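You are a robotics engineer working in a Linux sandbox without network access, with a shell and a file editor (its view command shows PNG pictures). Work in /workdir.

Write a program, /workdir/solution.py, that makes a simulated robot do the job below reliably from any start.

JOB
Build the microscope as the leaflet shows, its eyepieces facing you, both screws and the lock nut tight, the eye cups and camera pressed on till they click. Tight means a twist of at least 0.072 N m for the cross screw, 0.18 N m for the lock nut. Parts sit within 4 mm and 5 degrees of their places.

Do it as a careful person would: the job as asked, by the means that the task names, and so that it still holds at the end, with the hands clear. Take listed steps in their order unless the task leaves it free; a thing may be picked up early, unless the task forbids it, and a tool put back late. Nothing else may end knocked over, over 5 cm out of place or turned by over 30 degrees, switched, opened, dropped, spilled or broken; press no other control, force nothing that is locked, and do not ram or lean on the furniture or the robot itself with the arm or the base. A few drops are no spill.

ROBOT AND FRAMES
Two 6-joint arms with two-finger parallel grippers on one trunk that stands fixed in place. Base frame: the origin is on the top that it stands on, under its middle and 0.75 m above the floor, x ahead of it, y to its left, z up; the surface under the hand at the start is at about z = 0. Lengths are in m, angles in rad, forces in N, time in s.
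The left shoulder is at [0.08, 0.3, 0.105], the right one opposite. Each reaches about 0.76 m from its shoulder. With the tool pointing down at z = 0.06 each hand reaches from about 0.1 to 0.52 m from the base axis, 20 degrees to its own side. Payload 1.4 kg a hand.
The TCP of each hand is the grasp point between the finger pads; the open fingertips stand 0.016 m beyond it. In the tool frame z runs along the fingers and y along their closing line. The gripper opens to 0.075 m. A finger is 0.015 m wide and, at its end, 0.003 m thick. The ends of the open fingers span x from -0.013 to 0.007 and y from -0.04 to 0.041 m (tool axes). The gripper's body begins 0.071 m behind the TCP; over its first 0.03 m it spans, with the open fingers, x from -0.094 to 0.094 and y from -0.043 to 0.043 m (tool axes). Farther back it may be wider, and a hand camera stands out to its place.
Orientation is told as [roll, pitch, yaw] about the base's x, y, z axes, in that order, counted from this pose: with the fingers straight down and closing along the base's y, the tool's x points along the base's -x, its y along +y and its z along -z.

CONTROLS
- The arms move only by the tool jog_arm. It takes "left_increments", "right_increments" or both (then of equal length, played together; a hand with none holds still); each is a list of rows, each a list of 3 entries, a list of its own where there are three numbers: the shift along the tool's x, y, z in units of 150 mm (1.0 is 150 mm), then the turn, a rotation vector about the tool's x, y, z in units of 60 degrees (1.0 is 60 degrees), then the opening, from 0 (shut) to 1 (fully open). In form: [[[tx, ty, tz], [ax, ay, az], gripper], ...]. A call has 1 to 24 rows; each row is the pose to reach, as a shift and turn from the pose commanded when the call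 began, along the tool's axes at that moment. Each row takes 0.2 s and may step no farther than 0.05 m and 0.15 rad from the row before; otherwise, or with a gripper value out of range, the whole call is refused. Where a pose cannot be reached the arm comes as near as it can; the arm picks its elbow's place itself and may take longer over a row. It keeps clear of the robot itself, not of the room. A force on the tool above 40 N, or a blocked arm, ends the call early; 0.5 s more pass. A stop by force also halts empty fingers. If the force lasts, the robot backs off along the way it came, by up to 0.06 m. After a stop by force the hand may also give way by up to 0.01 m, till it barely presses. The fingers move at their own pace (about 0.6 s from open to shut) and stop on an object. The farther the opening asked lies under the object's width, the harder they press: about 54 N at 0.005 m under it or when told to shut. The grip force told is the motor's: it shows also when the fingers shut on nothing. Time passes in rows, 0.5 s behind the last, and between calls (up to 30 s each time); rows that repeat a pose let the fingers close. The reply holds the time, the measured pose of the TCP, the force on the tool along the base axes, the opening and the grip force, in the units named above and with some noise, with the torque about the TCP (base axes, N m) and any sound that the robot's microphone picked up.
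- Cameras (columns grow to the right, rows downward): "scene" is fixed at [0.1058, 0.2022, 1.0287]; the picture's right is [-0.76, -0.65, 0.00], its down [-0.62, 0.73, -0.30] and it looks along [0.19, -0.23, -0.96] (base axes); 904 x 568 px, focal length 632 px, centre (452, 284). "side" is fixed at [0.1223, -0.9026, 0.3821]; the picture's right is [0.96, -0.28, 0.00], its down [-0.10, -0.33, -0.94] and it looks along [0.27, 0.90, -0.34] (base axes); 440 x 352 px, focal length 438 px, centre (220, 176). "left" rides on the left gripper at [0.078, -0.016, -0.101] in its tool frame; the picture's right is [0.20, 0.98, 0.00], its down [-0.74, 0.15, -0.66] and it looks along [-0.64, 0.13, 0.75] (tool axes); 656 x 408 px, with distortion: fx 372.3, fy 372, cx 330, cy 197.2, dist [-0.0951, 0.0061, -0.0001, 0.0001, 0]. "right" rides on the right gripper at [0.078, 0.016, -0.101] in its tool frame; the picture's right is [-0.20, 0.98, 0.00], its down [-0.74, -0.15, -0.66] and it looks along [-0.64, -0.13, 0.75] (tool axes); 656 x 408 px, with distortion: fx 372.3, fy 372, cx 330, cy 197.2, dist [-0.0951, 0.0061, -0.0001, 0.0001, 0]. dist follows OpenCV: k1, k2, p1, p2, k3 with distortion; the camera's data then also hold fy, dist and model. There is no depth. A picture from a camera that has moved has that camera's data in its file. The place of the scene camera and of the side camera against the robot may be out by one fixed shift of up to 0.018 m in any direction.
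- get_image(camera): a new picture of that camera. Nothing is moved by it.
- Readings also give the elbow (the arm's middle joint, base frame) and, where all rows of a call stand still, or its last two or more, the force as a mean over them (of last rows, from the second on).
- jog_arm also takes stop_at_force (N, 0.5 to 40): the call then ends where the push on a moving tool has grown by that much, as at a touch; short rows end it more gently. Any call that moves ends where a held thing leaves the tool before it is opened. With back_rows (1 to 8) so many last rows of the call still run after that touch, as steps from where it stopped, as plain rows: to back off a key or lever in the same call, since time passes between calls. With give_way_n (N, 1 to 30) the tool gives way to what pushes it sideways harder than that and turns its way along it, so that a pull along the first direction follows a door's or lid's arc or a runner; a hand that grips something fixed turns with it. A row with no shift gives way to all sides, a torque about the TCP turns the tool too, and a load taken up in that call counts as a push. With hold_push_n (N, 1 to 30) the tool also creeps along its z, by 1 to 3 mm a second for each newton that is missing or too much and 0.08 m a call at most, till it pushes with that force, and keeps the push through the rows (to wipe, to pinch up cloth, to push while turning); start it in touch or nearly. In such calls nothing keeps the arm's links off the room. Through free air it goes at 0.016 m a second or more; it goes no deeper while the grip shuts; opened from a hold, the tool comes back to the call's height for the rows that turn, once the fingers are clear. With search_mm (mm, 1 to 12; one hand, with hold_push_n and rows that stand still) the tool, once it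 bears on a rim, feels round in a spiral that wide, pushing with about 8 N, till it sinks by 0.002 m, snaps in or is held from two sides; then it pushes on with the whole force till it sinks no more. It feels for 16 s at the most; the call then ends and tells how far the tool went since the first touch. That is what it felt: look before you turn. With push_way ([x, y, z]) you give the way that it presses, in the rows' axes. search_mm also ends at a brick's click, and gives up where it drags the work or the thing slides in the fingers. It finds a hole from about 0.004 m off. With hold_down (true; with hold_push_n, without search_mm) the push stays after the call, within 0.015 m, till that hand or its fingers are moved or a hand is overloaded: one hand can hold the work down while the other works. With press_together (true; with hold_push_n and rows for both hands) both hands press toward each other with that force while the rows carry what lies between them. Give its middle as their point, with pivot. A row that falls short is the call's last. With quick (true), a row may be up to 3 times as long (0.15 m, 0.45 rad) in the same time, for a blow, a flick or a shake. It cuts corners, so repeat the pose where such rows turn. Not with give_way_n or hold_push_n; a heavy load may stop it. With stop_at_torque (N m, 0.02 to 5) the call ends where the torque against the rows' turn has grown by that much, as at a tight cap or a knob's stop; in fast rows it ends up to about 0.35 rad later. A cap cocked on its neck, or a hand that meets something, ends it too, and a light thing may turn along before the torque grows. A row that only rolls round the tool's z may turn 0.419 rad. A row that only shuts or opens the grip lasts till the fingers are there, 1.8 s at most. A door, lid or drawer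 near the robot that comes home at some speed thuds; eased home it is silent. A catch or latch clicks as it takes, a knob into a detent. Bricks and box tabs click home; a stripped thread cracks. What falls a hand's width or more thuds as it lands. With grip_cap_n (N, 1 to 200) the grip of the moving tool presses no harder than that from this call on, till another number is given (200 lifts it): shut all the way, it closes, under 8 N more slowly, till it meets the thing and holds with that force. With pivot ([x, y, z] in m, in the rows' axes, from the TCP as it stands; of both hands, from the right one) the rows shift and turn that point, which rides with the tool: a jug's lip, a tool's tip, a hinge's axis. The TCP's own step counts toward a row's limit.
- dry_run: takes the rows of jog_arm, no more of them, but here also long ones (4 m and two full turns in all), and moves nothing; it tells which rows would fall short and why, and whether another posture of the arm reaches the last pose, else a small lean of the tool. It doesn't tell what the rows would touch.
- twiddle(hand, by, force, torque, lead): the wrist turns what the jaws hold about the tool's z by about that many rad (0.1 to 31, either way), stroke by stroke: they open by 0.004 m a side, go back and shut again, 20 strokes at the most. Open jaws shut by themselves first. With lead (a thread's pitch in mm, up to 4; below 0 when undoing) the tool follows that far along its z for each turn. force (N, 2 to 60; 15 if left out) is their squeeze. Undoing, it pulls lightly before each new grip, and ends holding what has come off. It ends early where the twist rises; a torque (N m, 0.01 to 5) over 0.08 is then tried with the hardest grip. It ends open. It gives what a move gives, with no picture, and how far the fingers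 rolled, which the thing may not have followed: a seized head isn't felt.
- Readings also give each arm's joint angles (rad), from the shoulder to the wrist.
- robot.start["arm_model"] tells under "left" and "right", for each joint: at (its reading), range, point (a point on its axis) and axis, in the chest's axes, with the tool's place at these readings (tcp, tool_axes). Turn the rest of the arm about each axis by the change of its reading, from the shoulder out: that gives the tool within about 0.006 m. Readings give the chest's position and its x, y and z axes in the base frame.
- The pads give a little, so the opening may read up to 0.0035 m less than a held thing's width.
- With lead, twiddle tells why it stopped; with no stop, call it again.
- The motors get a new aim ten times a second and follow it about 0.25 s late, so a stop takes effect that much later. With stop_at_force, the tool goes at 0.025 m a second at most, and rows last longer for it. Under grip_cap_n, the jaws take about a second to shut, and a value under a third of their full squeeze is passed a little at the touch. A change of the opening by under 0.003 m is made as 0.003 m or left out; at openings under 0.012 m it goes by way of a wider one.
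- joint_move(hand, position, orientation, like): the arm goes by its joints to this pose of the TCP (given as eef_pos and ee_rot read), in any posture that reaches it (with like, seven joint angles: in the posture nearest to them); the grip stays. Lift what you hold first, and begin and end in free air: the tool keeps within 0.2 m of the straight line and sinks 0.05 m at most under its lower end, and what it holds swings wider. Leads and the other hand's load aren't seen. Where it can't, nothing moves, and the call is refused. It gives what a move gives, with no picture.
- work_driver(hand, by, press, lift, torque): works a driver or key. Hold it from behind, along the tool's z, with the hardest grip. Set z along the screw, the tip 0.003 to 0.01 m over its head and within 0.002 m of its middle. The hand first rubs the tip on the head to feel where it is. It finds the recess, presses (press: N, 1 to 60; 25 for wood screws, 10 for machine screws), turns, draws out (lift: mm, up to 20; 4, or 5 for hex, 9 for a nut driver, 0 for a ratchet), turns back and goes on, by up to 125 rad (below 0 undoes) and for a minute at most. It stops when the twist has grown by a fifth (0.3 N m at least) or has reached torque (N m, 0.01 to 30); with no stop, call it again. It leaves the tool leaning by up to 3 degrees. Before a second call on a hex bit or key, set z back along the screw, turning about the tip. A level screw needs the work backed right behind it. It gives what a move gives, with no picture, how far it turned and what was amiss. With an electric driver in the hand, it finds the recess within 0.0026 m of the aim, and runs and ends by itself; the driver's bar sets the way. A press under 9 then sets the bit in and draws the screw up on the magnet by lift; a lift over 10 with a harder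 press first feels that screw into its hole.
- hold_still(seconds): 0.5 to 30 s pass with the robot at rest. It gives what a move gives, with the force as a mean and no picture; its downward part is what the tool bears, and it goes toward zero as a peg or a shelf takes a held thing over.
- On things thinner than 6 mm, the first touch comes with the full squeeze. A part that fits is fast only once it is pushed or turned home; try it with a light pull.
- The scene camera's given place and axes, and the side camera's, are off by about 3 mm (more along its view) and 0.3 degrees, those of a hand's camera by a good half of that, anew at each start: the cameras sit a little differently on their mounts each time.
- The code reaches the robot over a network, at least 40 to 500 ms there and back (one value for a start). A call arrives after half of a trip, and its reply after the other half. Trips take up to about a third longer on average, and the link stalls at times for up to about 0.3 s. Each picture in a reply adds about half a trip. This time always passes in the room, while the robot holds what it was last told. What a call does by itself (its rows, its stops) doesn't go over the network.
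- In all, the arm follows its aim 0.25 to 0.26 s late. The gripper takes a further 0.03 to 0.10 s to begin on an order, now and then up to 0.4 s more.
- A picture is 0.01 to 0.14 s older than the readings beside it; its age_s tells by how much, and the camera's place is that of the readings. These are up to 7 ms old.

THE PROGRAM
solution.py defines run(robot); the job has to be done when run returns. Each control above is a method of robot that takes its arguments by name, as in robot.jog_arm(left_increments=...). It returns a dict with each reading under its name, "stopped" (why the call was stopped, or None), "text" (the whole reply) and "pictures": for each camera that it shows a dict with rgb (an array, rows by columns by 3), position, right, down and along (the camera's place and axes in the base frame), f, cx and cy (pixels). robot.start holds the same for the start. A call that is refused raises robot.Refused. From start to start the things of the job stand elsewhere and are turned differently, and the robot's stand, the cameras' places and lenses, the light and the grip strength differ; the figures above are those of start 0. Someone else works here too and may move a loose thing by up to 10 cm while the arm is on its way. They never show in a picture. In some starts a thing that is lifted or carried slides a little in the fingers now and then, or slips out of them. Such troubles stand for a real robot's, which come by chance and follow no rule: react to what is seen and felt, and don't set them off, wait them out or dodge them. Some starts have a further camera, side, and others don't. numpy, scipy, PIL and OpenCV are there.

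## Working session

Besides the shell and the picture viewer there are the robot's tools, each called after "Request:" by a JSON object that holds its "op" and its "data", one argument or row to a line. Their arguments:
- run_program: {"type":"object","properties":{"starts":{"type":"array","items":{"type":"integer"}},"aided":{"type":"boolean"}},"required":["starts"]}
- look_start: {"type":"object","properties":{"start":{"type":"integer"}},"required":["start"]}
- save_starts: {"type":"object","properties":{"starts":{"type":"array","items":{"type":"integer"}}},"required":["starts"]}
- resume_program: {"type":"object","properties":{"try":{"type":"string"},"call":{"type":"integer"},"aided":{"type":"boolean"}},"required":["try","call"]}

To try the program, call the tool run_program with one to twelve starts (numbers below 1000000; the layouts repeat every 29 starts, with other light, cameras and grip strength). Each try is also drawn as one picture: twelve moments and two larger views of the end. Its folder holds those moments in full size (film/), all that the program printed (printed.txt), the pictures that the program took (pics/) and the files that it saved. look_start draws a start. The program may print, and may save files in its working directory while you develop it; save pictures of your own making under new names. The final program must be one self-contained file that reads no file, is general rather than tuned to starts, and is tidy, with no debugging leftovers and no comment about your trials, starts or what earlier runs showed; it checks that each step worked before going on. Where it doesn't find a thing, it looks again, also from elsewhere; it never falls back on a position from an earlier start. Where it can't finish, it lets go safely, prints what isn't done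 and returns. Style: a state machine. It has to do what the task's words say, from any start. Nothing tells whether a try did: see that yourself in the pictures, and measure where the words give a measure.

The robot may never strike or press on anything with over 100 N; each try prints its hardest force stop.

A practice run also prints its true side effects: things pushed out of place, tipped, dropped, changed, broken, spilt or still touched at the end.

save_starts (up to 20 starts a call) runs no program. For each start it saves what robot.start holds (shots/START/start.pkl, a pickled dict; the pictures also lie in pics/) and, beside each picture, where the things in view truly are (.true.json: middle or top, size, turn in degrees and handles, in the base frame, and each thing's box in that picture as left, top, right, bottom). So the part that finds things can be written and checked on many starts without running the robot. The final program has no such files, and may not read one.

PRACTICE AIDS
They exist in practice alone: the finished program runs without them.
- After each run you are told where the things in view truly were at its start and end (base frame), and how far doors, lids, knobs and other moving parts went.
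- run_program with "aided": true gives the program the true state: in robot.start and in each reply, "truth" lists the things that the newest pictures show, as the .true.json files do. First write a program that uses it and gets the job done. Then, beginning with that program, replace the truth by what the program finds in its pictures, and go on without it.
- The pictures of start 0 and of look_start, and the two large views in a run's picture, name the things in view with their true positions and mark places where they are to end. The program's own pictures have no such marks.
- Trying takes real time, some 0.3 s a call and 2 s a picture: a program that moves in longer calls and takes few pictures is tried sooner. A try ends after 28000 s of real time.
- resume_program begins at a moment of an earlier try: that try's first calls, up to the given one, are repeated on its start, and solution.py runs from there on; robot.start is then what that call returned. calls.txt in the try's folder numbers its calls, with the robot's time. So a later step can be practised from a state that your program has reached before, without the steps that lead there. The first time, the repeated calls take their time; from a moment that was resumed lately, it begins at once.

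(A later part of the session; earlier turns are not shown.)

```bash
cd /workdir; cat src/k_hands.py; cat src/h_find.py
```

```text
from j_arm import *
# ---------------------------------------------------------------------------------------------
# Looking, picking and putting.

POSTURES = [rz(heading * DEG) @ ry(-lean * DEG) @ DOWN @ rz(roll * DEG)
            for heading in range(0, 360, 20) for lean in (0, 15, 30, 45) for roll in (0, 45, -45, 90, -90, 135, -135, 180)
            if lean or not roll]
LOOKOUTS = np.array([(0.5, 0.3), (0.2, 0.3), (0.18, 0.1), (0.45, 0.1), (0.47, -0.12), (0.17, -0.1), (0.18, -0.29), (0.48, -0.3)])


class Hands:
    def __init__(self, robot):
        self.robot, self.world = robot, World(robot.start)
        self.arms = {hand: Arm(robot, self.world, hand) for hand in HANDS}

    def look(self, camera, steady=None):
        reply = self.robot.get_image(camera=camera)
        data = reply["pictures"][camera]
        self.world.listen(reply)
        if camera in self.arms:
            self.arms[camera].read_picture(data)
        view = self.world.follow(self.world.view(data, camera), steady)
        for thing in self.world.built():
            if thing.spins and view.lacks(thing):
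                self.world.seek(view, thing, [thing.local @ rz(a * DEG) for a in (-6, 6, -14, 14, -24, 24, -36, 36)], thing.spin())
        return view

    def look_at_load(self, arm, steady=False):
        """Looks at the held thing, which may have slid or swung between the pads. A soft one is out of shape and never matches well."""
        thing, spot, soft = arm.held, arm.grasp.spot, arm.grasp.squash > 0
        view, size = self.look(arm.hand, thing if steady or soft else None), min(thing.shape.radius, 0.035)
        if view.quality.get(thing, 1.0) < (0.33 if soft else SEEN if steady else 0.55) and thing.kind is not SCREW:
            down, A = -arm.tool.T[2, :3] * (1, 0, 1), adjoint(inv(thing.local) @ pose(spot))
            above = thing.shape.high[2] - apply(inv(thing.local), spot)[2] if view.lacks(thing, 0.35) else 0.0
            poses = [about(spot, ry(angle * DEG)) @ pose(down * drop) @ thing.local
                     for drop in np.arange(0, max(0.6 * size, above), size / 4) for angle in (0, -12, 12, -24, 24)]
            self.world.seek(view, thing, poses, A @ spread(np.array([0.12 * size, 0.5 * MM, 0.12 * size]), np.array([3, 5, 3])) @ A.T)
        return view

    def park(self, hand):
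        arm = self.arms[hand]
        if np.abs(arm.tool.q - PARK[hand]).max() > 0.1:
            arm.travel(PARK[hand], FULL, self.world.unknown_height())

    def park_both(self):
        for hand in sorted(HANDS, key=lambda hand: -norm(self.arms[hand].tool.q - PARK[hand])):
            self.park(hand)

    def use(self, hand):
        self.park(OTHER[hand])
        return self.arms[hand]

    def viewpoint(self, hand, point, distances, wish, floor=0.0):
        """Joints at which the hand's camera looks at a point. wish gives a cost for the line of sight."""
        tool, options = self.world.tools[hand], []
        space = Space(self.world, hand, self.world.obstacles(), True, floor)
        ray = MOUNT[hand][:3, :3] @ unit(np.array([0, -0.18, 1]))
        for k, distance in enumerate(distances):
            for R in POSTURES:
                T = pose(point) @ R @ pose(-MOUNT[hand][:3, 3] - ray * distance)
                q = tool.rough_joints(T) if T[2, 3] > floor + 0.03 else None
                if joint_room(q) > 0.1 and not self.world.refuses(hand, q):
                    options.append((wish(R[:3, :3] @ ray) + 0.15 * norm(q - tool.q) + 0.2 * k, len(options), q, (T @ MOUNT[hand])[:3, 3]))
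        ranked = sorted((cost + 2 * self.world.screened(point, eye), k, q) for cost, k, q, eye in sorted(options)[:300])
        return next((q for _, _, q in ranked if all(min(space.gaps(q, width)) > 0.02 for width in (FULL, 0.02))), None)

    def inspect(self, point, wish, hand="right", distances=(0.17, 0.21, 0.26)):
        """Looks at a point from near by with a hand's camera."""
        q = self.viewpoint(hand, point, distances, wish)
        if q is not None:
            self.use(hand).travel(q, FULL)
        return self.look(hand)

    def search(self, camera, thorough=False):
        search = Search(self.world, self.look(camera))
        search.run(thorough)
        return search.strangers

    def search_at(self, point, distance, slant=(0, 0), thorough=False):
        """Searches round a point of the table with a hand's camera. Gives the places of what it can't name."""
        floor, sight = self.world.unknown_height(), unit(np.r_[slant, -1.0])
        for hand in HANDS if point[1] < 0.08 else HANDS[::-1]:
            q = self.viewpoint(hand, np.r_[point[:2], 0], distance + np.arange(4) * 0.05, lambda ray: angle_between(ray, sight), floor)
            if q is not None:
                self.use(hand).travel(q, FULL, floor)
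                return self.search(hand, thorough)
        return []

    def survey(self):
        """Looks over the whole table."""
        for camera in ("scene", *HANDS):
            search = Search(self.world, self.world.follow(self.world.view(self.robot.start["pictures"][camera], camera)))
            search.run()
        for hand, arm in self.arms.items():
            arm.play(joint_rows(hand, arm.tool.q, arm.tool.q - (0, 0.4, 0, 0, 0, 0)))
            self.park(hand)
        self.search("scene")
        self.find([self.world.base], np.array([0.35, -0.3]))
        self.look_round()

    def look_round(self):
        for point in self.lookouts():
            self.search_at(point, 0.3)
        self.find(self.world.things[:-3], self.world.base.T[:2, 3])

    def lookouts(self):
        base = self.world.base
        return np.clip(LOOKOUTS + (0, base.T[1, 3] if base.known else -0.25), -0.75, 0.6)

    def find(self, things, near):
        """Searches round a place, then wherever something unnamed lies, from new sides till the things are found."""
        for distance, slant in ((0.26, (0, 0)), (0.2, (0.5, -0.4)), (0.24, (0.3, 0.7))):
            if all(thing.known for thing in things):
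                return
            strangers, seen = self.search_at(near, distance, slant, True), [near]
            if not all(thing.known for thing in things):
                self.park_both()
                strangers += self.search("scene", True) + [thing.T[:3, 3] for thing in self.world.doubtful()]
            while not all(thing.known for thing in things):
                places = [(norm(p[:2] - near) + cost, p[:2]) for group, cost in ((strangers, 0), (self.lookouts(), 0.3)) for p in group
                          if min(norm(p[:2] - other) for other in seen) > 0.07 and -0.02 < p[0] < 0.7 and self.world.may_hold(p)]
                if not places:
                    break
                seen.append(min(places, key=lambda place: place[0])[1])
                strangers += self.search_at(seen[-1], distance, slant, True)

    def forget(self, thing):
        """Takes a thing to be somewhere on the table near where it was. A hand that had it opens."""
        arm = next((arm for arm in self.arms.values() if arm.held is thing), None)
        thing.attach(None)
        thing.fallen = True
        self.world.doubt_in(thing)
        if arm:
            arm.tool.load = 0.0
            arm.grip(min(arm.holding + 7 * MM, FULL))

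    def examine(self, thing, step, skipped=0):
        """Looks at a fitted part till it has been seen well, first from where the hand is unless that is skipped. Tells how well.

        The height of a shallow part shows only from the side."""
        middle, carrier, best = apply(thing.T, thing.shape.centre), thing.parent, 0.0
        hand = max(HANDS, key=lambda hand: norm(self.arms[hand].tool.q - PARK[hand]))
        for other in (thing, carrier):
            other.loosen(other.spin() / 4)
        wishes = (None, lambda ray: abs(ray[2] + (0.7 if step.spins else 0.3)), lambda ray: abs(ray[2] + 0.8) + abs(ray[1] - 0.4),
                  lambda ray: abs(ray[2] + 0.5) + abs(ray[1] + 0.6))
        for k, wish in list(enumerate(wishes))[skipped:]:
            view = self.inspect(middle, wish) if wish else self.look(hand)
            if k and carrier.spins and not view.shows(thing) and not view.shows(carrier):
                self.world.seek(view, carrier, [carrier.local @ rz(angle * DEG) for angle in range(0, 360, 10)], carrier.spin())
            if k and not view.shows(thing):
                poses = [step.seat @ shift(0, 0, z) @ rz(angle * DEG) for z in np.arange(0, step.depth + 5 * MM, 8 * MM)
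                         for angle in (range(0, 360 // thing.kind.folds, 12) if step.spins else (0,))]
                self.world.seek(view, thing, poses, thing.nudged())
            best = max(best, view.quality.get(thing, 0.0), view.support(thing))
            note("result", view.quality.get(thing), view.amount.get(thing), step.offset(thing), np.sqrt(np.diag(thing.doubt(thing.parent))))
            if (view.shows(thing) or view.support(thing) > SEEN) and (k or step.depth > 5 * MM):
                break
        if best < (0.55 if self.world.thudded else 0.42):
            raise Lost(thing)
        return best

    def finds_in_seat(self, thing, step, carrier):
        """Whether a part that was lost over its seat has dropped into it."""
        step.place(thing, carrier)
        with contextlib.suppress(Lost):
            if self.examine(thing, step, 1) > 0.6:
                return True
        self.forget(thing)
        return False

    def finds_on_table(self, thing, step, carrier):
        """Whether a part that was believed to be in its seat turns up on the table. If not, it is still taken to be seated."""
        self.forget(thing)
        self.find([thing], thing.T[:2, 3])
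        if not thing.known:
            step.place(thing, carrier)
        return thing.parent is None

    def vouches(self, view, thing):
        """Whether a near view shows a thing where it is believed to be. A screw or a fallen part is easily mistaken, so it is checked anew."""
        if (thing.kind is SCREW or len(thing.rests) > 1) and thing.loose and thing in view.quality:
            search = Search(self.world, view)
            if search.maps is not None:
                (search.review if thing.kind is SCREW else search.review_rest)(thing)
        return thing.known and view.shows(thing)

    def finds_in_place(self, thing):
        """Looks from near by whether a loose thing lies where it is believed to."""
        hand = "right" if thing.T[1, 3] < 0.08 else "left"
        return self.vouches(self.inspect(apply(thing.T, thing.shape.centre), lambda ray: 2 * ray[2], hand), thing)

    def pick(self, thing, stance):
        arm = self.seize(thing, stance)
        arm.tool.load = thing.kind.mass
        if thing.kind.lowest(thing.T) < 0.01:
            self.world.table.vacate(thing)
        arm.glide([pose(thing.rise) @ arm.tool.T], 5 * MM)

    def draw_in(self, thing, stance):
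        """Draws a ring toward the arm with the shut fingertips."""
        arm, pull = self.reach_for(thing, stance), stance.grip.pull
        T = shift(0, 0, -1.5 * MM) @ arm.tool.T
        arm.glide([T, pose(pull) @ T], 3 * MM)
        thing.put(pose(0.7 * pull) @ thing.T, 6 * MM, 0.1)
        self.withdraw(arm, stance)
        self.forget(thing)
        self.find([thing], thing.T[:2, 3])

    def reach_for(self, thing, stance):
        """Brings the fingers to a thing. One that the coming hand sees badly is first checked from above."""
        arm, grip, middle = self.use(stance.hand), stance.grip.T, apply(stance.T, thing.shape.centre)
        thing.relabel(min((thing.T @ turn for turn in thing.kind.turns), key=lambda T: norm(T - stance.T)))

        def goal(back):
            return pose(stance.way * back) @ thing.T @ grip

        def check_place():
            if np.linalg.norm(apply(thing.T, thing.kind.skin) - apply(stance.T, thing.kind.skin), axis=1).max() > 8 * MM:
                raise Trouble("the %s has moved" % thing.kind.name)

        def seen(checked):
            view = self.look(arm.hand, thing if checked else None)
            found = view.quality.get(thing, 1.0) > 0.2 if checked else self.vouches(view, thing)
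            check_place()
            return found

        def reach(back, tolerance):
            arm.settle(goal(back), tolerance)
            if norm((goal(back) - arm.tool.T)[:3, 3]) > tolerance + 3 * MM:
                self.world.refused.append((arm.hand, arm.joints_for(goal(0))))
                arm.glide([goal(stance.standoff)])
                raise Trouble("the hand does not come to the %s" % thing.kind.name)

        screened = self.world.screened(middle, (goal(stance.standoff) @ MOUNT[arm.hand])[:3, 3])
        grazing = unit((goal(0) @ MOUNT[arm.hand])[:3, 3] - middle)[2] < 0.45
        for checked in (True,) if grazing or screened else (False, True):
            if checked and not self.vouches(self.inspect(middle, lambda ray: 2 * ray[2], arm.hand), thing):
                raise Lost(thing)
            check_place()
            arm.travel(arm.joints_for(goal(stance.standoff)), stance.opening)
            if seen(checked) or screened:
                break
            if checked or not thing.known:
                raise Lost(thing)
        reach(stance.standoff, 2 * MM)
        arm.glide([goal(14 * MM)])
        seen(True)
        reach(14 * MM, 1 * MM)
        arm.glide([goal(0)], 5 * MM)
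        reach(0, 0.7 * MM)
        return arm

    def seize(self, thing, stance):
        arm = self.reach_for(thing, stance)
        width = arm.grip(stance.grip.squash and stance.grip.width - stance.grip.squash, 200)
        note("grip", thing.kind.name, width, twist(inv(thing.T @ stance.grip.T) @ arm.tool.T))
        if abs(width - stance.grip.width + 1.3 * MM) > min(3.5 * MM, 0.16 * stance.grip.width):
            arm.grip(stance.opening)
            self.withdraw(arm, stance)
            raise Lost(thing)
        self.clasp(arm, thing, stance.grip)
        return arm

    def clasp(self, arm, thing, grip):
        """Takes in that the closing fingers have centred the thing and squared it to themselves."""
        thing.attach(arm.tool)
        thing.local, grip = thing.local @ grip.T @ inv(grip.held.T), grip.held
        A = adjoint(inv(thing.local))
        thing.loosen(A @ spread(np.array([0.3, 3, 0.3]) * MM, np.array([2, 0.5, 2])) @ A.T)
        axes = np.eye(6)[[1, 3, 5]]
        arm.tool.measure(thing, axes @ twist(thing.local @ grip.T), np.diag([0.3 * MM, 0.5 * DEG, 0.5 * DEG]) ** 2, axes)
        arm.grasp, arm.holding, arm.balks = grip, arm.tool.width, 0

    def release(self, arm, stance, parent):
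        thing = arm.held
        thing.attach(parent)
        arm.tool.load = 0.0
        arm.grip(stance.opening)
        return thing

    def withdraw(self, arm, stance):
        T = arm.tool.T
        arm.glide([pose(stance.way * 8 * MM) @ T], 4 * MM)
        arm.glide([pose(stance.way * stance.standoff) @ T])

    def put(self, stance):
        """Sets the held thing down on the table. If it stops short at place after place, it hangs lower than was believed."""
< truncated lines 289-383 >
...ight - (cv2.blur(light * share, (101, 101)) + 0.02 * np.median(light[v, u])) / (cv2.blur(share, (101, 101)) + 0.02)
        self.wood, self.light = hue & (light > -0.6), light
        uv = np.argwhere(cv2.erode((self.wood & self.open)[::2, ::2], np.ones((3, 3), np.uint8)))[:, ::-1] * 2
        x, y, _ = self.on_table(uv).T
        uv = np.vstack([uv[(x > -0.08) & (x < 0.72) & (np.abs(y) < 0.86)], np.c_[u, v][:3]])
        self.top = cv2.fillConvexPoly(np.zeros_like(self.open), cv2.convexHull(uv.astype(np.int32)), 1)
        maps = np.zeros((2 * len(ALBEDO), *light.shape), np.float32)
        maps[AROUND] = np.where(self.wood, 1, -1)
        for colour, limits in LOOKS.items():
            for side, (dark, bright, least, most) in enumerate((limits[:4], limits[4:])):
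                fits = (light > dark) & (light < bright) & (pale > least) & (pale < most) & ((red > 0.2) == (colour == RED))
                maps[2 * colour + side] = np.where(fits, np.where(self.wood, 0.3, 1), -1)
        return maps

    def pattern(self, shape, T, count):
        """Points over a body as the camera sees it and on the table round it, with the map for each."""
        uv = self.picture.project(apply(self.back @ T, shape.rows[:, :3]))
        low, high = np.clip([uv.min(0), uv.max(0)], -60, np.array(self.open.shape[::-1]) + 60)
        step = max(math.sqrt(np.prod(high - low) / count), 1.0)
        rim = math.ceil(2.0 / step) + 1
        us, vs = (np.arange(a - (rim + 1) * step, b + (rim + 2) * step, step) for a, b in zip(low, high))
        uv = grid(us, vs, 0)[:, :2]
        rays = self.picture.rays(uv)
        depth, what = cast([(shape, self.back @ T)], rays)
        inside = (what[:, 0] == 0).reshape(len(vs), len(us)).astype(np.uint8)
        near, far = (cv2.dilate(inside, np.ones((2 * k + 1,) * 2, np.uint8)).ravel() > 0 for k in (rim - 1, rim))
        around, inside = self.on_table(uv[far & ~near]), inside.ravel() > 0
        around = around[around[:, 0] < 0.67]
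        points = np.vstack([apply(inv(self.back), rays[inside] * depth[inside, None]), around])
        shaded = (what[inside, 2] > 0) & ((what[inside, 3] != BLACK) | (abs(T[2, 2]) > 0.9))
        return points, np.r_[2 * what[inside, 3] + shaded, np.full(len(around), AROUND)].astype(int)

    def likeness(self, shape, T, shifts=np.zeros((1, 3)), count=900):
        """How well the colours in and round a body agree with the picture, under each shift."""
        points, labels = self.pattern(shape, T, count)
        uv = self.picture.project(apply(self.back, points + shifts[:, None]))
        u, v = np.moveaxis(np.clip(np.round(uv).astype(int), 0, np.array(self.open.shape[::-1]) - 1), -1, 0)
        votes, least = self.maps[labels, v, u] * self.open[v, u], 0.3 if shape is LEAFLET.shape else 0.75
        inner, outer = (votes[:, part].sum(1) / np.maximum(self.open[v, u][:, part].sum(1), least * part.sum() + 1)
                        for part in (labels != AROUND, labels == AROUND))
        return 0.6 * inner + 0.4 * outer

    def islands(self):
        """Numbers the connected areas that aren't table."""
        return cv2.connectedComponents(cv2.morphologyEx((~self.wood).astype(np.uint8), cv2.MORPH_CLOSE, np.ones((3, 3), np.uint8)))[1]

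    def outline(self, shape, T, margin=0):
        mask = np.ones_like(self.open)
        for solid in shape.solids:
            self.picture.cover(apply(self.back @ T, solid.corners), margin, mask)
        return mask == 0

    def match(self, kind, T):
        """A part more likely stands than not. A screw resembles a piece of many a larger thing, so it has to fill an island of its own."""
        likeness = self.likeness(kind.shape, T)[0]
        if kind is not SCREW:
            return likeness - 0.07 * (T[2, 2] < 0.9)
        own = self.outline(kind.shape, T)
        island = np.isin(self.islands, np.setdiff1d(self.islands[own], [0]))
        overlap = (own & island).sum() / max((own | island).sum(), 1)
        return min(0.15 + (likeness + overlap) / 2, 3.5 * (overlap - 0.25))

    def guess(self, kind, middle, reach, rest, yaws=None):
        """The pose near a point at which the colours agree best, and how well."""
        steps = np.linspace(-reach, reach, 11)
        shifts, best = grid(steps, steps, 0.0), (-1.0, None)
        for yaw in yaws or np.arange(0, 360 // (1 if abs(rest[2, 2]) < 0.9 else kind.folds or 360), 15):
            T = kind.laid(rest, middle, yaw * DEG)
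            scores = self.likeness(kind.shape, T, shifts, 150)
            best = max(best, (scores.max(), pose(shifts[scores.argmax()]) @ T), key=lambda b: b[0])
        return best

    def guesses(self, thing, middle):
        """For each way in which a thing may lie, how well and in what pose it agrees with the colours round a pixel."""
        kind, reach = thing.kind, 0.4 * thing.shape.radius + 2 * MM
        for rest in thing.rests:
            place = self.on_table(middle[None], min(apply(rest, kind.shape.centre)[2], 0.03 if kind is COLUMN else 1.0))[0]
            yield *self.guess(kind, place, reach, rest), kind, reach / 8 + MM

    def patches(self):
        """The middle, width and mean votes of each patch that is neither table nor known, the largest first."""
        strange = cv2.morphologyEx((self.open & ~self.wood).astype(np.uint8), cv2.MORPH_CLOSE, np.ones((3, 3), np.uint8))
        found = []
        for neck in (1, 5, 11):
            mask = cv2.morphologyEx(strange & self.top, cv2.MORPH_OPEN, cv2.getStructuringElement(cv2.MORPH_ELLIPSE, (neck, neck)))
            count, labels, stats, middles = cv2.connectedComponentsWithStats(mask)
            for k in sorted(range(1, count), key=lambda k: -stats[k, 4]):
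                x, y, w, h, area = stats[k]
                place = self.on_table(middles[k][None])[0]
                scale = apply(self.back, place)[2] / self.picture.f[0]
                own = labels[y:y + h, x:x + w] == k
                if (area > 5 * neck ** 2 and 0 < scale < 3 * MM and self.world.may_hold(place)
                        and self.open[y:y + h, x:x + w][own].mean() > 0.7):
                    found.append((middles[k], math.sqrt(area), scale, (self.maps[:, y:y + h, x:x + w][:, own] > 0).mean(1)))
        return found

    def confirm(self, kind, T, metres, degrees):
        """Fits a guess to the edges. Gives its worth and pose."""
        if not kind.has_heading(T):
            degrees = 0.1
        A = adjoint(inv(T) @ self.view.camera.T)
        prior = on_table(T, metres, degrees) + A @ self.view.camera.doubt() @ A.T
        fit = Fit(self.picture, [(kind.shape, self.back @ T)] + self.others, prior)
        if fit.amount < 5 or fit.solve().quality < SEEN:
            return -1.0, T
        T = inv(self.back) @ fit.T
        return fit.quality + self.match(kind, T), T

    def best_turn(self, kind, T, worth):
        """The best of a pose and of those turned from it that may be taken for it."""
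        turns = ((), (180,), (-20, 20, 70, 90, 110))[kind.folds] if abs(T[2, 2]) > 0.9 else range(20, 360, 20)
        for angles in ((-25, 0, 25, 155, 180, 205), (-12, 12, 168, 180, 192)) if kind is SCREW else (turns,):
            others = [self.confirm(kind, about(apply(T, kind.shape.centre), rz(angle * DEG)) @ T, 2 * MM, 6) for angle in angles]
            worth, T = max([(worth, T)] + others, key=lambda option: option[0])
        return worth, T

    def adopt(self, thing, T, worth):
        """Takes a thing to be at rest at about T, and lets this view place it."""
        rest = min((rest @ turn for rest in thing.rests for turn in thing.kind.turns), key=lambda rest: norm(rest[2, :3] - T[2, :3]))
        level = turn_onto(T[:3, :3] @ rest[2, :3], UP) @ pose(R=T[:3, :3])
        middle = apply(T, thing.shape.centre)
        eye = self.view.camera.T[:3, 3]
        height = apply(rest, thing.shape.centre)[2]
        middle = eye + (middle - eye) * (height - eye[2]) / (middle[2] - eye[2])
        thing.put(pose(middle) @ level @ pose(-thing.shape.centre), 0.03, 20)
        camera = self.view.camera
        error = twist(inv(inv(camera.T) @ thing.T) @ self.back @ T)
        thing.measure(camera, error, loosely(thing.shape, 0.004 * norm(middle - eye), 2))
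        self.world.observe(self.view, thing)
        thing.grain, thing.worth = self.grain(thing), worth
        self.explain()

    def grain(self, thing):
        return norm(apply(self.back @ thing.T, thing.shape.centre)) / self.picture.f[0]

    def review(self, thing):
        """Checks that a loose thing is what it was taken for, and that it lies the right way round.

        Sheen and shadow may spoil the colours round it, so its edges suffice if it has matched well before."""
        self.explain(thing)
        uv = self.picture.project(apply(self.back @ thing.T, thing.kind.skin))
        if self.open[self.outline(thing.shape, thing.T, 3)].mean() > (0.99 if thing.kind is SCREW else 0.7):
            worth = self.view.quality[thing] + self.match(thing.kind, thing.T)
            best, T = self.best_turn(thing.kind, thing.T, worth + 0.05)
            note("   review", thing.kind.name, worth, best)
            proven = self.view.quality[thing] > max(0.6, 2.15 - thing.worth) and self.view.amount[thing] > 20
            if best < SURE and self.has_rival(uv.mean(0), best) or best < (1.2 if thing.kind is SCREW else 1.1) and not proven:
                self.world.doubt_in(thing)
            elif best > max(worth + 0.05, 1.1):
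                self.adopt(thing, T, best)
            thing.grain, thing.worth = min(thing.grain, self.grain(thing)), max(thing.worth, worth)
        self.explain()

    def best_rest(self, kind, T, worth):
        """The best of a pose and of the other ways in which a fallen part may lie there."""
        middle, axis = apply(T, kind.shape.centre), T[:3, 2] if abs(T[2, 2]) < 0.9 else T[:3, 0]
        for rest in kind.rests:
            yaws = range(0, 360, 90) if kind.has_heading(rest) else (0,)
            for X in (kind.laid(rest, middle, math.atan2(axis[1], axis[0]) + yaw * DEG) for yaw in yaws):
                other, X = self.confirm(kind, X, 3 * MM, 6)
                worth, T = max((worth, T), (other, X), key=lambda option: option[0])
        return worth, T

    def review_rest(self, thing):
        """Checks which way up a fallen part lies."""
        self.explain(thing)
        worth = self.view.quality[thing] + self.match(thing.kind, thing.T) + 0.05
        best, T = self.best_rest(thing.kind, thing.T, worth)
        note("   rests", thing.kind.name, worth, best, thing.T[2, :3], T[2, :3])
        if best > max(worth, 1.1):
            self.adopt(thing, T, best)

    def has_rival(self, middle, worth):
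        """Whether the patch at a place in the picture is taken for one of the missing things, which matches it better."""
        patches = [patch for patch in self.patches() if norm(patch[0] - middle) < 0.7 * patch[1]]
        return any(self.identify(*patch, worth + 0.15) for patch in patches[:1])

    def run(self, thorough=False):
        """Looks for the things that aren't known. A thorough search also doubts those that have not matched well."""
        if self.maps is None:
            return
        for thing in list(self.view.quality):
            unsure = self.view.lacks(thing) or thorough and thing.worth < SURE
            if thing.known and thing.loose and self.grain(thing) < (2 if unsure else 0.7) * thing.grain:
                self.review(thing)
        for thing in self.world.things[-2:]:
            if not thing.known:
                guesses = [self.guess(LEAFLET, (0.6, y, 0), 0.06, np.eye(4), (-8, 0, 8)) for y in np.arange(-0.6, 0.7, 0.12)]
                score, T = max(guesses, key=lambda g: g[0])
                worth, T = self.confirm(LEAFLET, T, 8 * MM, 3) if score > 0.5 else (0, T)
                note("   leaflet", score, worth, T[:2, 3], yaw_of(T) / DEG)
                if worth < 1.2:
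                    break
                self.adopt(thing, T, worth)
        tried, patches = [], self.patches()
        while patches:
            middle, width, scale, votes = patches.pop(0)
            if all(norm(np.r_[middle, 2 * width] - other) > 0.25 * width for other in tried):
                tried.append(np.r_[middle, 2 * width])
                if self.identify(middle, width, scale, votes):
                    patches = self.patches()
        self.strangers = [self.on_table(middle[None])[0] for middle, width, scale, _ in self.patches() if 5 * MM < width * scale < 0.1]
        self.chart()

    def identify(self, middle, width, scale, votes, least=0.0):
        """Tells whether a patch is one of the things that aren't known."""
        wanted, size, guesses = {t.kind: t for t in self.world.things[:-2] if not t.known}, width * scale, []
        for kind, thing in wanted.items():
            if kind.sizes[0] < size < kind.sizes[1] and kind.shape.radius > 10 * scale and votes[kind.colours].max() > 0.25:
                guesses += self.guesses(thing, middle)
        if BLOCK in wanted and size < 8 * MM and scale < 1.5 * MM and votes[2 * BLACK] > 0.25:
            x, y, _ = self.on_table(middle[None], BLOCK.shape.high[2])[0]
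            poses = [shift(x, y, 0) @ rz(a * DEG) @ mm(18, 0, 0) for a in range(0, 360, 6)]
            other_holes = [self.picture.project(apply(self.back @ T, [(0.018, 0, 0.011)])) for T in poses]
            darkest = np.argmin([self.picture.sample(self.picture.image, uv).sum() for uv in other_holes])
            guesses.append((1.0, poses[darkest], BLOCK, 1.5 * MM))
        found = [(*self.confirm(kind, T, metres, 6), kind) for k, (score, T, kind, metres) in enumerate(sorted(guesses, key=lambda g: -g[0]))
                 if score > 0.35 and (k < 3 or wanted[kind].fallen)]
        worth, T, kind = max(found, key=lambda f: f[0], default=(0, None, None))
        found and note("   patch", middle.round(), size * 1000, scale * 1000, *["%s %.2f" % (f[2].name, f[0]) for f in found])
        if worth > (0.5 if kind is SCREW else 1.0):
            worth, T = self.best_turn(kind, T, worth)
        taken = worth > 1.0 and worth > max(self.world.worth_needed(kind, T), least)
        if taken:
            self.adopt(wanted[kind], T, worth)
        return taken

    def chart(self):
        table = self.world.table
        seen = apply(self.back, table.points)
        uv = self.picture.project(seen)
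        near = (seen[:, 2] > 0.05) & (np.hypot(seen[:, 0], seen[:, 1]) < 1.3 * seen[:, 2])
        light = cv2.GaussianBlur(self.light, (0, 0), 1.3)
        edges = np.hypot(cv2.Sobel(light, -1, 1, 0), cv2.Sobel(light, -1, 0, 1)) > 0.3
        marred = cv2.dilate(cv2.erode(self.open, np.ones((5, 5), np.uint8)) & (edges | ~self.wood), np.ones((5, 5), np.uint8))
        masks = (self.open & self.wood, self.open & ~self.wood, marred)
        table.mark(*(near & (self.picture.sample(mask, uv, cv2.INTER_NEAREST) > 0) for mask in masks), self.world.known())
```

```bash
cd /workdir; cat src/g_world.py; cat src/d_picture.py
```

```text
from f_belief import *
# ---------------------------------------------------------------------------------------------
# The things on the table, followed from picture to picture.

HOVER = 17 * MM
SEEN, LIKELY, SURE = 0.45, 1.3, 1.55


def on_table(T, metres, degrees):
    """The covariance of a thing that rests on the table and may slide and turn there."""
    A = adjoint(inv(T) @ shift(T[0, 3], T[1, 3], 0))
    return A @ spread((metres, metres, 0.05 * MM), np.array([0.03, 0.03, degrees])) @ A.T


def loosely(shape, metres, degrees):
    """The covariance of a thing that may shift any way and turn about its middle."""
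    A = adjoint(pose(shape.centre))
    return A @ spread(metres, degrees) @ A.T


def misheading(base):
    """The turn that makes the base face the robot."""
    return (math.pi / 2 - yaw_of(base.T)) % (2 * math.pi) - math.pi


class Thing(Frame):
    """A part or fixture.

    grain is the finest pixel size at which its kind has been checked and worth the best match found then.
    play is how it may move in its seat, and rise the way by which it comes free.
    misses counts the pictures that have lacked it since it was last seen. Once it has been lost, it may have fallen over."""

    def __init__(self, belief, kind):
        super().__init__(belief, None, np.eye(4), np.zeros((6, 6)))
        self.kind, self.shape, self.known, self.grain, self.worth = kind, kind.shape, False, math.inf, 0.0
        self.play, self.rise, self.misses, self.fallen = np.zeros((6, 6)), UP * HOVER, 0, False

    @property
    def rests(self):
        return self.kind.rests if self.fallen else self.kind.rests[:1]

    @property
    def loose(self):
        return self.parent is None and not any(getattr(other, "parent", None) is self for other in self.belief.members)

    @property
    def spins(self):
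        return self.play[5, 5] > (2 * DEG) ** 2

    def spin(self):
        """The covariance of an unnoticed turn in its seat."""
        return np.diag(np.eye(6)[5] * self.play[5, 5])

    def put(self, T, metres, degrees):
        self.reset(None, T, on_table(T, metres, degrees if self.kind.has_heading(T) else 0.1))
        self.known, self.rise, self.misses = True, UP * HOVER, 0

    def relabel(self, T):
        """Takes a pose that leaves the thing alike as its pose."""
        A, P = adjoint(inv(T) @ self.T), self.belief.P
        self.local = self.local @ inv(self.T) @ T
        P[self.slot] = A @ P[self.slot]
        P[:, self.slot] = P[:, self.slot] @ A.T

    def nudged(self):
        """The covariance of an unnoticed push or slip."""
        if self.parent is None:
            return on_table(self.T, 5 * MM, 6 if self.kind.has_heading(self.T) else 0.1)
        return loosely(self.shape, 3 * MM, np.array([4, 4, 6 if self.kind.folds else 0.1]))


class View:
    """A picture, the camera that took it, and how well each thing was seen in it."""

    def __init__(self, picture, camera):
        self.picture, self.camera = picture, camera
        self.quality, self.amount = {}, {}

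    def shows(self, thing):
        return self.quality.get(thing, 0.0) > SEEN

    def support(self, thing):
        """How well a thing was seen together with what rides on it, which vouches for it where its own outline is faint."""
        group = [thing] + [t for t in self.quality if t.parent is thing]
        return np.average([self.quality.get(t, 0.0) for t in group], weights=[self.amount.get(t, 0.0) + 1 for t in group])

    def lacks(self, thing, quality=SEEN):
        return thing in self.quality and self.amount[thing] > 20 and self.quality[thing] <= quality


ROBOT = [(STAND, np.eye(4))] + [(ARM_FOOT, shift(x, y, 0)) for x, y, _ in ROOT.values()]


def note(*words):
    pass


def desc(stance):
    return ""


class Table:
    """A map of where the table has been seen bare, where something unknown lies on it, and how smooth it has looked."""

    CELL, CORNER, SIZE, CLUTTER = 5 * MM, np.array([-0.06, -0.9]), (160, 300), 0.028

    def __init__(self):
        self.points = np.c_[np.indices(self.SIZE).reshape(2, -1).T * self.CELL + self.CORNER, np.zeros(np.prod(self.SIZE))]
        self.bare, self.taken = np.zeros(self.SIZE, bool), np.zeros(self.SIZE, bool)
        self.room, self.smoothness = np.ones(self.SIZE), np.zeros(self.SIZE, int)

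    def spacing(self, mask):
        return cv2.distanceTransform(mask.astype(np.uint8), cv2.DIST_L2, 5).clip(0, 200) * self.CELL

    def around(self, things):
        """The cells under and next to these things."""
        named = np.zeros(self.SIZE, np.uint8)
        for thing in things:
            cells = (apply(thing.T, thing.kind.skin)[:, :2] - self.CORNER) / self.CELL
            cv2.fillConvexPoly(named, cv2.convexHull(np.round(cells[:, ::-1]).astype(np.int32)), 1)
        return self.spacing(named == 0) <= 0.02

    def mark(self, bare, taken, marred, things):
        self.smoothness = np.clip(self.smoothness + np.where(marred, -2, bare).reshape(self.SIZE), -3, 1)
        self.bare |= bare.reshape(self.SIZE)
        self.taken = (self.taken | taken.reshape(self.SIZE)) & ~self.around(things)
        self.room = self.spacing(self.bare | ~self.taken)

    def vacate(self, thing):
        """Where a part has stood, another can stand."""
        self.smoothness[self.around([thing])] = 1

    def distances(self, points):
        """How far points are from the table and from the unknown things on it."""
        i, j = np.clip(np.round((points[:, :2] - self.CORNER) / self.CELL).astype(int), 0, np.array(self.SIZE) - 1).T
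        return np.minimum(points[:, 2], np.hypot(self.room[i, j], np.maximum(points[:, 2] - self.CLUTTER, 0)))

    def insets(self, points):
        """How far points lie inside the table's edges, as far as those have been seen."""
        low, high = np.percentile(self.points[self.bare.ravel(), :2], (0.2, 99.8), axis=0)
        return np.minimum(points[..., :2] - low, high - points[..., :2]).min(-1)

    def clear_points(self, radius):
        x = self.points[:, 0]
        return self.points[(self.spacing(self.smoothness > 0).ravel() > radius) & (x > 0.05) & (x < 0.62)][::3]

    def shun(self, point):
        self.smoothness[(np.linalg.norm(self.points[:, :2] - point[:2], axis=1) < 0.02).reshape(self.SIZE)] = -3


class World:
    def __init__(self, start):
        self.belief = Belief()
        self.tools = {hand: Tool(self.belief, hand, inverse(hand, told_pose(start, hand))) for hand in HANDS}
        self.cameras = {hand: tool.camera for hand, tool in self.tools.items()}
        self.cameras["scene"] = Frame(self.belief, None, camera_pose(start["pictures"]["scene"]), spread(10 * MM, 0.5))
        self.things = [Thing(self.belief, kind) for kind in [BASE, *(step.kind for step in STEPS), BLOCK, LEAFLET, LEAFLET]]
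        self.base, self.table, self.refused, self.mirages = self.things[0], Table(), [], []
        self.clicked = self.thudded = False
        self.rng = np.random.default_rng(0)
        self.blanks = {hand: Picture(start["pictures"][hand]) for hand in HANDS}

    def listen(self, reply):
        heard = " ".join(line for line in reply["text"].splitlines() if line.startswith("heard"))
        self.clicked |= "click" in heard or "snap" in heard
        self.thudded |= "thud" in heard

    def refuses(self, hand, q):
        """Whether an attempt has failed at about these joint angles."""
        return any(hand == other and np.abs(q - p).max() < 0.2 for other, p in self.refused)

    def doubt_in(self, thing):
        """Gives up a thing's place. It will take a better match to find it there again."""
        thing.known = False
        self.mirages.append((thing.kind, thing.T[:3, 3]))

    def worth_needed(self, kind, T):
        count = sum(other is kind and norm(place - T[:3, 3]) < 0.02 for other, place in self.mirages)
        return min(LIKELY + 0.08 * count, SURE)

    def doubtful(self):
        return [thing for thing in self.movable() if thing.worth < SURE]

    def known(self):
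        return [thing for thing in self.things if thing.known]

    def movable(self):
        return [thing for thing in self.known() if thing.loose and thing.kind.grips]

    def built(self):
        return [thing for thing in self.known() if thing is self.base or isinstance(thing.parent, Thing)]

    def coming(self, kind):
        """The shapes and poses of the parts that are still to be built on before the last one of a kind is fetched."""
        poses, bodies = {"base": self.base.T @ rz(misheading(self.base) * self.askance())}, []
        for step in STEPS[:max(k for k, step in enumerate(STEPS) if step.kind is kind)]:
            poses[step.name] = poses[step.carrier] @ step.seat
            bodies.append((step.kind.shape, poses[step.name]))
        return bodies[len(self.built()) - 1:]

    def askance(self, degrees=16):
        """Whether the base has to be turned to face the robot."""
        return abs(misheading(self.base)) > degrees * DEG

    def may_hold(self, place):
        """Whether a place is near enough to the base for a part of its kit to lie there."""
        return abs(place[1] - self.base.T[1, 3]) < 0.52 if self.base.known else place[1] < 0.45

    def obstacles(self, without=None):
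        """The shapes and poses of the known things. Where the next kit's leaflet has not been made out, it is given room."""
        bodies = [(thing.shape, thing.T) for thing in self.known() if thing is not without]
        if self.base.known and not any(thing.known and not self.may_hold(thing.T[:3, 3]) for thing in self.things[-2:]):
            bodies.append((LEAFLET.shape, shift(0.52, self.base.T[1, 3] + 0.72, 0)))
        return bodies

    def screened(self, point, eye):
        """Whether a leaflet stands in or near a line of sight."""
        line = point + np.outer(np.linspace(0.15, 1, 12), eye - point)
        return any(t.shape.distance(apply(inv(t.T), line)).min() < 0.018 for t in self.things[-2:] if t.known)

    def unknown_height(self):
        """How high the tallest part stands that has not been found."""
        return max([t.shape.high[2] for t in self.things[:-3] if not t.known], default=0.0)

    def hide_fingers(self, picture, hand, opening):
        for hull in finger_hulls(hand, opening):
            picture.cover(apply(inv(self.cameras[hand].local), hull), 4, picture.free)

    def blank(self, hand, opening):
        """A picture that only tells which part of a hand camera's view the fingers leave free."""
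        picture = copy.copy(self.blanks[hand])
        picture.free = picture.free.copy()
        self.hide_fingers(picture, hand, opening)
        return picture

    def view(self, data, name):
        """Makes a view of a camera's picture, with the robot masked out."""
        picture, camera = Picture(data), self.cameras[name]
        back = inv(camera.T)
        for hand, tool in self.tools.items():
            if hand == name:
                self.hide_fingers(picture, hand, tool.width)
            else:
                picture.cover_balls(moved(back, tool.balls(tool.q, tool.width)))
        return View(picture, camera)

    def fit(self, view, thing, extra=0.0):
        back = inv(view.camera.T)
        others = [t for t in self.known() if t is not thing and (t in view.amount or t.kind is LEAFLET)]
        bodies = [(t.shape, t.T) for t in [thing] + others] + ROBOT
        return Fit(view.picture, [(shape, back @ T) for shape, T in bodies], thing.doubt(view.camera) + extra)

    def observe(self, view, thing, steady=False):
        """Fits a thing to a view and corrects the belief by it. A steady thing is sought farther off only if it isn't seen."""
        best, tool = self.fit(view, thing), view.camera.parent
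        view.amount[thing] = best.amount
        if best.amount < 6:
            return
        may_stray = best.amount > (60 if thing is self.base else 15) and not isinstance(thing.parent, Thing)
        if best.solve().quality < (SEEN if steady else 0.7) and may_stray:
            wide = self.fit(view, thing, thing.nudged()).solve()
            moves = best.edges.jacobian(view.picture, best.guess) @ (wide.x - best.x)
            if wide.quality > max(best.quality + 0.15, 0.7 if steady else 0.55) and np.abs(moves).max() > 2.5:
                note("  nudged", thing.kind.name, best.quality, wide.quality, wide.x)
                thing.loosen(thing.nudged())
                if tool and not any(view.shows(t) and t.parent is not tool for t in view.quality):
                    tool.loosen(6 * tool.wobble())
                best = wide
        view.quality[thing] = best.quality if best.misfit < 40 else 0.0
        thing.misses += best.amount > 40 and best.quality < 0.25
        if view.shows(thing):
            thing.misses = 0
            self.belief.observe(thing.against(view.camera)[1], *best.information())

    def seek(self, view, thing, poses, doubt):
        """Tries a thing that is seen badly, together with what rides on it, at other poses against its parent.

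        A pose doesn't count as better just for hiding the edges that match badly."""
        local, group = thing.local, [thing] + [t for t in view.amount if t.parent is thing]
        carried = [adjoint(inv(t.T) @ thing.T) for t in group]
        share = (thing.doubt(thing.parent) + doubt) @ np.linalg.pinv(thing.doubt(view.camera) + doubt)
        now = view.support(thing)
        found, enough = [(max(0.55, now + 0.15), None)], sum(view.amount.get(t, 0.0) for t in group) / 2
        for thing.local in poses:
            fits = [self.fit(view, t, A @ doubt @ A.T) for t, A in zip(group, carried)]
            seen = [fit.solve() for fit in fits if fit.amount > 15]
            if seen and sum(fit.amount for fit in seen) > (enough if now > 0.3 else min(enough, 40)):
                quality = np.average([fit.quality for fit in seen], weights=[fit.amount for fit in seen])
                found.append((quality, thing.local @ nudge(share @ fits[0].x) if fits[0] in seen else thing.local))
        quality, T = max(found, key=lambda f: f[0])
        thing.local = local if T is None else T
        note("  sought", thing.kind.name, now, max([f[0] for f in found[1:]], default=0), twist(inv(local) @ thing.local))
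        if T is not None:
            thing.loosen(doubt)
            for t in group:
                self.observe(view, t)

    def follow(self, view, steady=None):
        """Fits the known things to a view, the plainest first. Two like parts that turn out to be in one place are one."""
        back = inv(view.camera.T)
        view.amount = {t: 0.0 for t in self.known() if view.picture.may_show(apply(back @ t.T, t.shape.centre), t.shape.radius)}
        amounts = {t: self.fit(view, t).amount * (3 if t.kind is BASE else 1) for t in view.amount if t.kind is not LEAFLET}
        for thing in sorted(amounts, key=lambda t: -amounts[t]):
            self.observe(view, thing, thing is steady)
        for a, b in itertools.combinations(sorted(self.movable(), key=lambda t: -t.worth), 2):
            b.known &= a.kind is not b.kind or norm(apply(a.T - b.T, a.shape.centre)) > 0.4 * a.shape.radius
        return view
from c_parts import *
# ---------------------------------------------------------------------------------------------
# Pictures, and how a shape's edges are matched to them.


def camera_pose(data):
    u, _, v = np.linalg.svd(np.array([data["right"], data["down"], data["along"]], float).T)
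    return pose(data["position"], u @ v)


class Picture:
    def __init__(self, data):
        self.rgb = np.asarray(data["rgb"])
        self.f = np.array([data["f"], data.get("fy", data["f"])], float)
        self.c = np.array([data["cx"], data["cy"]], float) - 0.5
        self.k = np.zeros(2) if data.get("dist") is None else np.array(data["dist"][:2], float)
        self.image = cv2.GaussianBlur(self.rgb.astype(np.float32), (0, 0), 0.7)
        self.planes = np.dstack([self.image, 130 * np.log((self.image[..., 2] + 10) / (self.image[..., 0] + 10))])
        self.free = np.zeros(self.rgb.shape[:2], np.uint8)
        self.free[2:-2, 2:-2] = 1
        self.slopes = {}

    def project(self, P):
        x = P[..., :2] / np.maximum(P[..., 2:], 1e-3)
        r = np.minimum((x * x).sum(-1, keepdims=True), 2.5)
        return x * (1 + self.k[0] * r + self.k[1] * r * r) * self.f + self.c

    def rays(self, uv):
        x = bent = (np.asarray(uv, float) - self.c) / self.f
        for _ in range(5 if self.k.any() else 0):
            r = (x * x).sum(-1, keepdims=True)
            x = bent / (1 + self.k[0] * r + self.k[1] * r * r)
        return np.concatenate([x, np.ones_like(x[..., :1])], -1)

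    def sample(self, image, uv, how=cv2.INTER_LINEAR):
        uv = np.asarray(uv, np.float32)
        if uv.ndim == 2:
            pieces = [self.sample(image, uv[None, k:k + 30000], how)[0] for k in range(0, len(uv), 30000)]
            return np.concatenate(pieces) if pieces else image[0, :0]
        return cv2.remap(image, uv[..., 0], uv[..., 1], how)

    def shows(self, uv):
        return self.sample(self.free, uv, cv2.INTER_NEAREST) > 0

    def cover(self, points, margin, mask):
        """Clears the hull of these points (camera frame) in a mask."""
        points = points[points[:, 2] > 0.01]
        if len(points) > 2:
            hull = cv2.convexHull(np.round(self.project(points)).clip(-9999, 9999).astype(np.int32))
            cv2.fillConvexPoly(mask, hull, 0)
            cv2.polylines(mask, [hull], True, 0, 2 * margin)

    def cover_balls(self, balls):
        balls = balls[(balls[:, 2] > 0.03) & (np.hypot(balls[:, 0], balls[:, 1]) < 1.5 * balls[:, 2])]
        for uv, (_, _, z, radius) in zip(self.project(balls[:, :3]), balls):
            cv2.circle(self.free, (int(uv[0]), int(uv[1])), int((radius + 7 * MM) * self.f[0] / z + 1), 0, -1)

    def may_show(self, centre, radius):
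        reach = (self.c + 40) / self.f * 1.12 * centre[2] + 1.5 * radius
        return centre[2] > 0 and bool((np.abs(centre[:2]) < reach).all())

    def gradients(self, scale):
        if scale not in self.slopes:
            image = cv2.GaussianBlur(self.planes, (0, 0), 0.6 * scale)
            gain = self.free[..., None] * (1 + scale / 3) / 8 / (image[..., :3].mean(-1, keepdims=True) + 40)
            self.slopes[scale] = [cv2.Sobel(image, -1, *d) * gain.astype(np.float32) for d in ((1, 0), (0, 1))]
        return self.slopes[scale]


class Edges:
    """The samples of one body's edges that a picture should show."""

    def __init__(self, picture, bodies, k):
        shape, T = bodies[k]
        P, tangent, owner, weight = shape.outline(inv(T)[:3, 3])
        seen = apply(T, P)
        uv = picture.project(seen)
        along = (picture.project(seen + 1e-4 * tangent @ T[:3, :3].T) - uv) / 1e-4
        weight = weight * np.minimum(np.linalg.norm(along, axis=1) * shape.step / 3, 1.0)
        j = np.flatnonzero((weight > 0) & (seen[:, 2] > 0.02) & picture.shows(uv))
        normal = unit(along[j])[:, ::-1] * [1, -1]
        depth, what = cast(bodies, picture.rays(np.vstack([uv[j] - normal, uv[j] + normal])))
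        depth, what, z = np.minimum(depth, 9).reshape(2, -1), what.reshape(2, -1, 4), seen[j, 2]
        slack = 3 * MM + 5 * z / picture.f[0]
        own = (what[..., 0] == k) & (what[..., 1] == owner[j]) & (np.abs(depth - z) < slack)
        alike = (what[0][:, [0, 2, 3]] == what[1][:, [0, 2, 3]]).all(1) & (np.abs(depth[0] - depth[1]) < slack)
        keep = own.any(0) & (depth.min(0) > z - slack) & ~alike
        self.index = j[keep]
        self.P, self.uv, self.normal = P[self.index], uv[self.index], normal[keep]
        colour = what[:, keep, 3]
        look = ALBEDO[colour] * np.where(what[:, keep, 2:3] > 0, WALL_SHADE, 1.0)
        self.signed = (np.linalg.norm(look[1] - look[0], axis=1) > 45) & (colour != STEEL).all(0)
        self.step = unit(look[1] - look[0])
        self.tint = ((colour[0] == WOOD) & (colour[1] == STEEL)) * 1.0 - ((colour[1] == WOOD) & (colour[0] == STEEL))
        self.coarse = np.clip(shape.blur * picture.f[0] / z[keep], 1.0, 3.0)
        self.plain = np.where(colour[0] != colour[1], 1.0, np.where(self.signed, 0.5, 0.25))
        self.weight = weight[self.index] * np.where(self.signed | (colour[0] != colour[1]), 1.0, 0.4)

    def follow(self, picture, T):
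        self.uv = picture.project(apply(T, self.P))

    def strength(self, slope, rows=slice(None)):
        """How well the slopes (samples, places, planes) across the samples suit the edges expected.

        Steel on wood is told by its tint, which shadows leave alone."""
        size, tint = np.sqrt((slope[..., :3] ** 2).sum(-1)), self.tint[rows, None]
        agree = (slope[..., :3] * self.step[rows, None]).sum(-1) / (size + 1e-6)
        size = size * np.where(self.signed[rows, None], np.clip(0.6 + 0.8 * agree, 0.15, 1.0), 1.0)
        return np.maximum(size, 1.5 * tint * slope[..., 3])

    def match(self, picture, reach):
        """Offsets in pixels, along the normals, to the likeliest edges, and the trust in each."""
        half = int(4 * reach.max() + 4)
        u = np.arange(-half, half + 1) * 0.5
        line = self.uv[:, None] + u[None, :, None] * self.normal[:, None]
        aside = self.normal[:, None, ::-1] * [1, -1]
        profile = sum(picture.sample(picture.planes, line + k * aside) for k in (-1, 0, 1)) / 3
        slope = self.strength(profile[:, 2:] - profile[:, :-2])
        peak = (slope[:, 1:-1] >= slope[:, :-2]) & (slope[:, 1:-1] > slope[:, 2:]) & picture.shows(line[:, 2:-2])
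        contrast = slope[:, 1:-1] / (profile[:, 2:-2, :3].mean(-1) + 40)
        k = np.argmax(peak * contrast / (contrast + 0.12) * np.exp(-0.5 * (u[2:-2] / reach[:, None]) ** 2), 1)
        i = np.arange(len(k))
        a, b, c = slope[i, k], slope[i, k + 1], slope[i, k + 2]
        offset = u[k + 2] + 0.5 * np.clip((a - c) / (2 * (a - 2 * b + c) - 1e-9), -1, 1)
        return offset, peak[i, k] * contrast[i, k] ** 2 / (contrast[i, k] ** 2 + 0.06 ** 2)

    def scores(self, picture, shifts, scale, most=160):
        """How well the samples lie on edges under each of these shifts in the picture."""
        total = np.cumsum(self.weight)
        rows = np.unique(np.searchsorted(total, (np.arange(most) + 0.5) / most * total[-1]))
        at, n = self.uv[rows, None] + shifts, self.normal[rows, None]
        gx, gy = (picture.sample(g, at) for g in picture.gradients(scale))
        across = self.strength(gx * n[..., :1] + gy * n[..., 1:], rows)
        across = np.maximum(across - np.linalg.norm((gx * n[..., 1:] - gy * n[..., :1])[..., :3], axis=-1), 0)
        return (across / (across + 0.08)).mean(0)

    def jacobian(self, picture, T):
        """How the samples move along their normals as the body shifts and turns in its own axes."""
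        seen = apply(T, self.P)
        g = np.stack([((picture.project(seen + d) - self.uv) * self.normal).sum(1) for d in np.eye(3) * 1e-5], 1)
        g = g @ T[:3, :3] / 1e-5
        return np.hstack([g, np.cross(self.P, g)])


class Fit:
    """A body's pose in a camera, fitted to a picture's edges under a prior covariance."""

    def __init__(self, picture, bodies, prior):
        self.picture, self.bodies, self.prior = picture, bodies, prior
        self.shape, self.guess = bodies[0]
        self.quality, self.misfit, self.x = 0.0, 0.0, np.zeros(6)
        self.edges = Edges(picture, bodies, 0)
        self.amount = self.edges.weight.sum()

    def solve(self):
        results = [self.refine(x, reach) for x, reach in self.candidates()]
        self.quality, self.misfit, self.x, self.H, self.b = max(results, key=lambda r: r[0] - 0.004 * r[1])
        self.T = self.guess @ nudge(self.x)
        return self

    def candidates(self):
        """Searches the prior for starting points: by shifts in the picture and by its widest other mode."""
        edges, picture, prior = self.edges, self.picture, self.prior
        J = edges.jacobian(picture, self.guess)
        bend = (J.T * edges.weight) @ J / self.amount
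        if np.trace(bend @ prior) < 1.0:
            return [(self.x, 2.0)]
        middle = edges.P.mean(0)
        moved = np.array([apply(self.guess @ nudge(d), middle) for d in np.eye(7, 6) * 1e-5])
        A = (picture.project(moved[:6]) - picture.project(moved[6])).T / 1e-5
        S = A @ prior @ A.T + 0.25 * np.eye(2)
        K = prior @ A.T @ np.linalg.inv(S)
        root = np.linalg.cholesky(prior - K @ A @ prior + 1e-12 * np.eye(6))
        size, modes = np.linalg.eigh(root.T @ bend @ root)
        width = np.minimum(3.5 * np.sqrt(np.diag(S)), 70)
        scale = 1 if width.max() < 14 else 2 if width.max() < 36 else 3
        shifts = np.stack(np.meshgrid(*(np.arange(-(w // scale), w // scale + 1) * scale for w in width)), -1)
        shifts = shifts.reshape(-1, 2)
        cost = (shifts @ np.linalg.inv(S) * shifts).sum(1)
        shifts, cost = shifts[cost < 14], cost[cost < 14]
        count = min(int(3 * math.sqrt(size[-1]) / (1.2 * scale)), 5)
        found = []
        for amount in np.arange(-count, count + 1) * 3 / (count + 0.5):
            x = root @ modes[:, -1] * amount
            edges.follow(picture, self.guess @ nudge(x))
            score = edges.scores(picture, shifts, scale) - 0.003 * (cost + amount ** 2)
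            found.append((score.max(), x + K @ shifts[score.argmax()]))
        found.sort(key=lambda f: -f[0])
        return [(x, 1.5 + scale + min(math.sqrt(size[-2]), 3)) for _, x in found[:2]]

    def refine(self, x, reach):
        picture, firmness = self.picture, np.linalg.inv(self.prior + 1e-12 * np.eye(6))
        for i, r in enumerate(np.geomspace(reach, 1.1, 3 if reach <= 2 else 5)):
            T = self.guess @ nudge(x)
            edges = self.edges if reach <= 2 else Edges(picture, [(self.shape, T)] + self.bodies[1:], 0) if i % 3 == 0 else edges
            if edges.weight.sum() < 0.3 * self.amount:
                return 0.0, 0.0, x, np.zeros((6, 6)), np.zeros(6)
            edges.follow(picture, T)
            r = r * edges.coarse
            offset, trust = edges.match(picture, r)
            J, step = edges.jacobian(picture, T), np.zeros(6)
            for _ in range(3):
                weight = trust * edges.weight * 2.5 / r ** 2 / (1 + (2 * (offset - J @ step) / r) ** 2) ** 2
                H, b = (J.T * weight) @ J, (J.T * weight) @ (offset + J @ x)
                step = np.linalg.solve(H + firmness, b) - x
            x = x + step
        hits, counts = trust * (np.abs(offset - J @ step) < r), edges.weight * edges.plain
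        return hits @ counts / counts.sum(), x @ firmness @ x, x, H, b

    def information(self):
        """The fit as a measurement, no finer than the models and the lens are."""
        centre = self.shape.centre
        error = 0.1 * MM + 0.12 * norm(apply(self.T, centre)) / self.picture.f[0]
        A = adjoint(pose(centre))
        damping = np.linalg.inv(np.eye(6) + self.H @ A @ spread(error, error / self.shape.radius / DEG) @ A.T)
        return damping @ self.H, damping @ self.b
```

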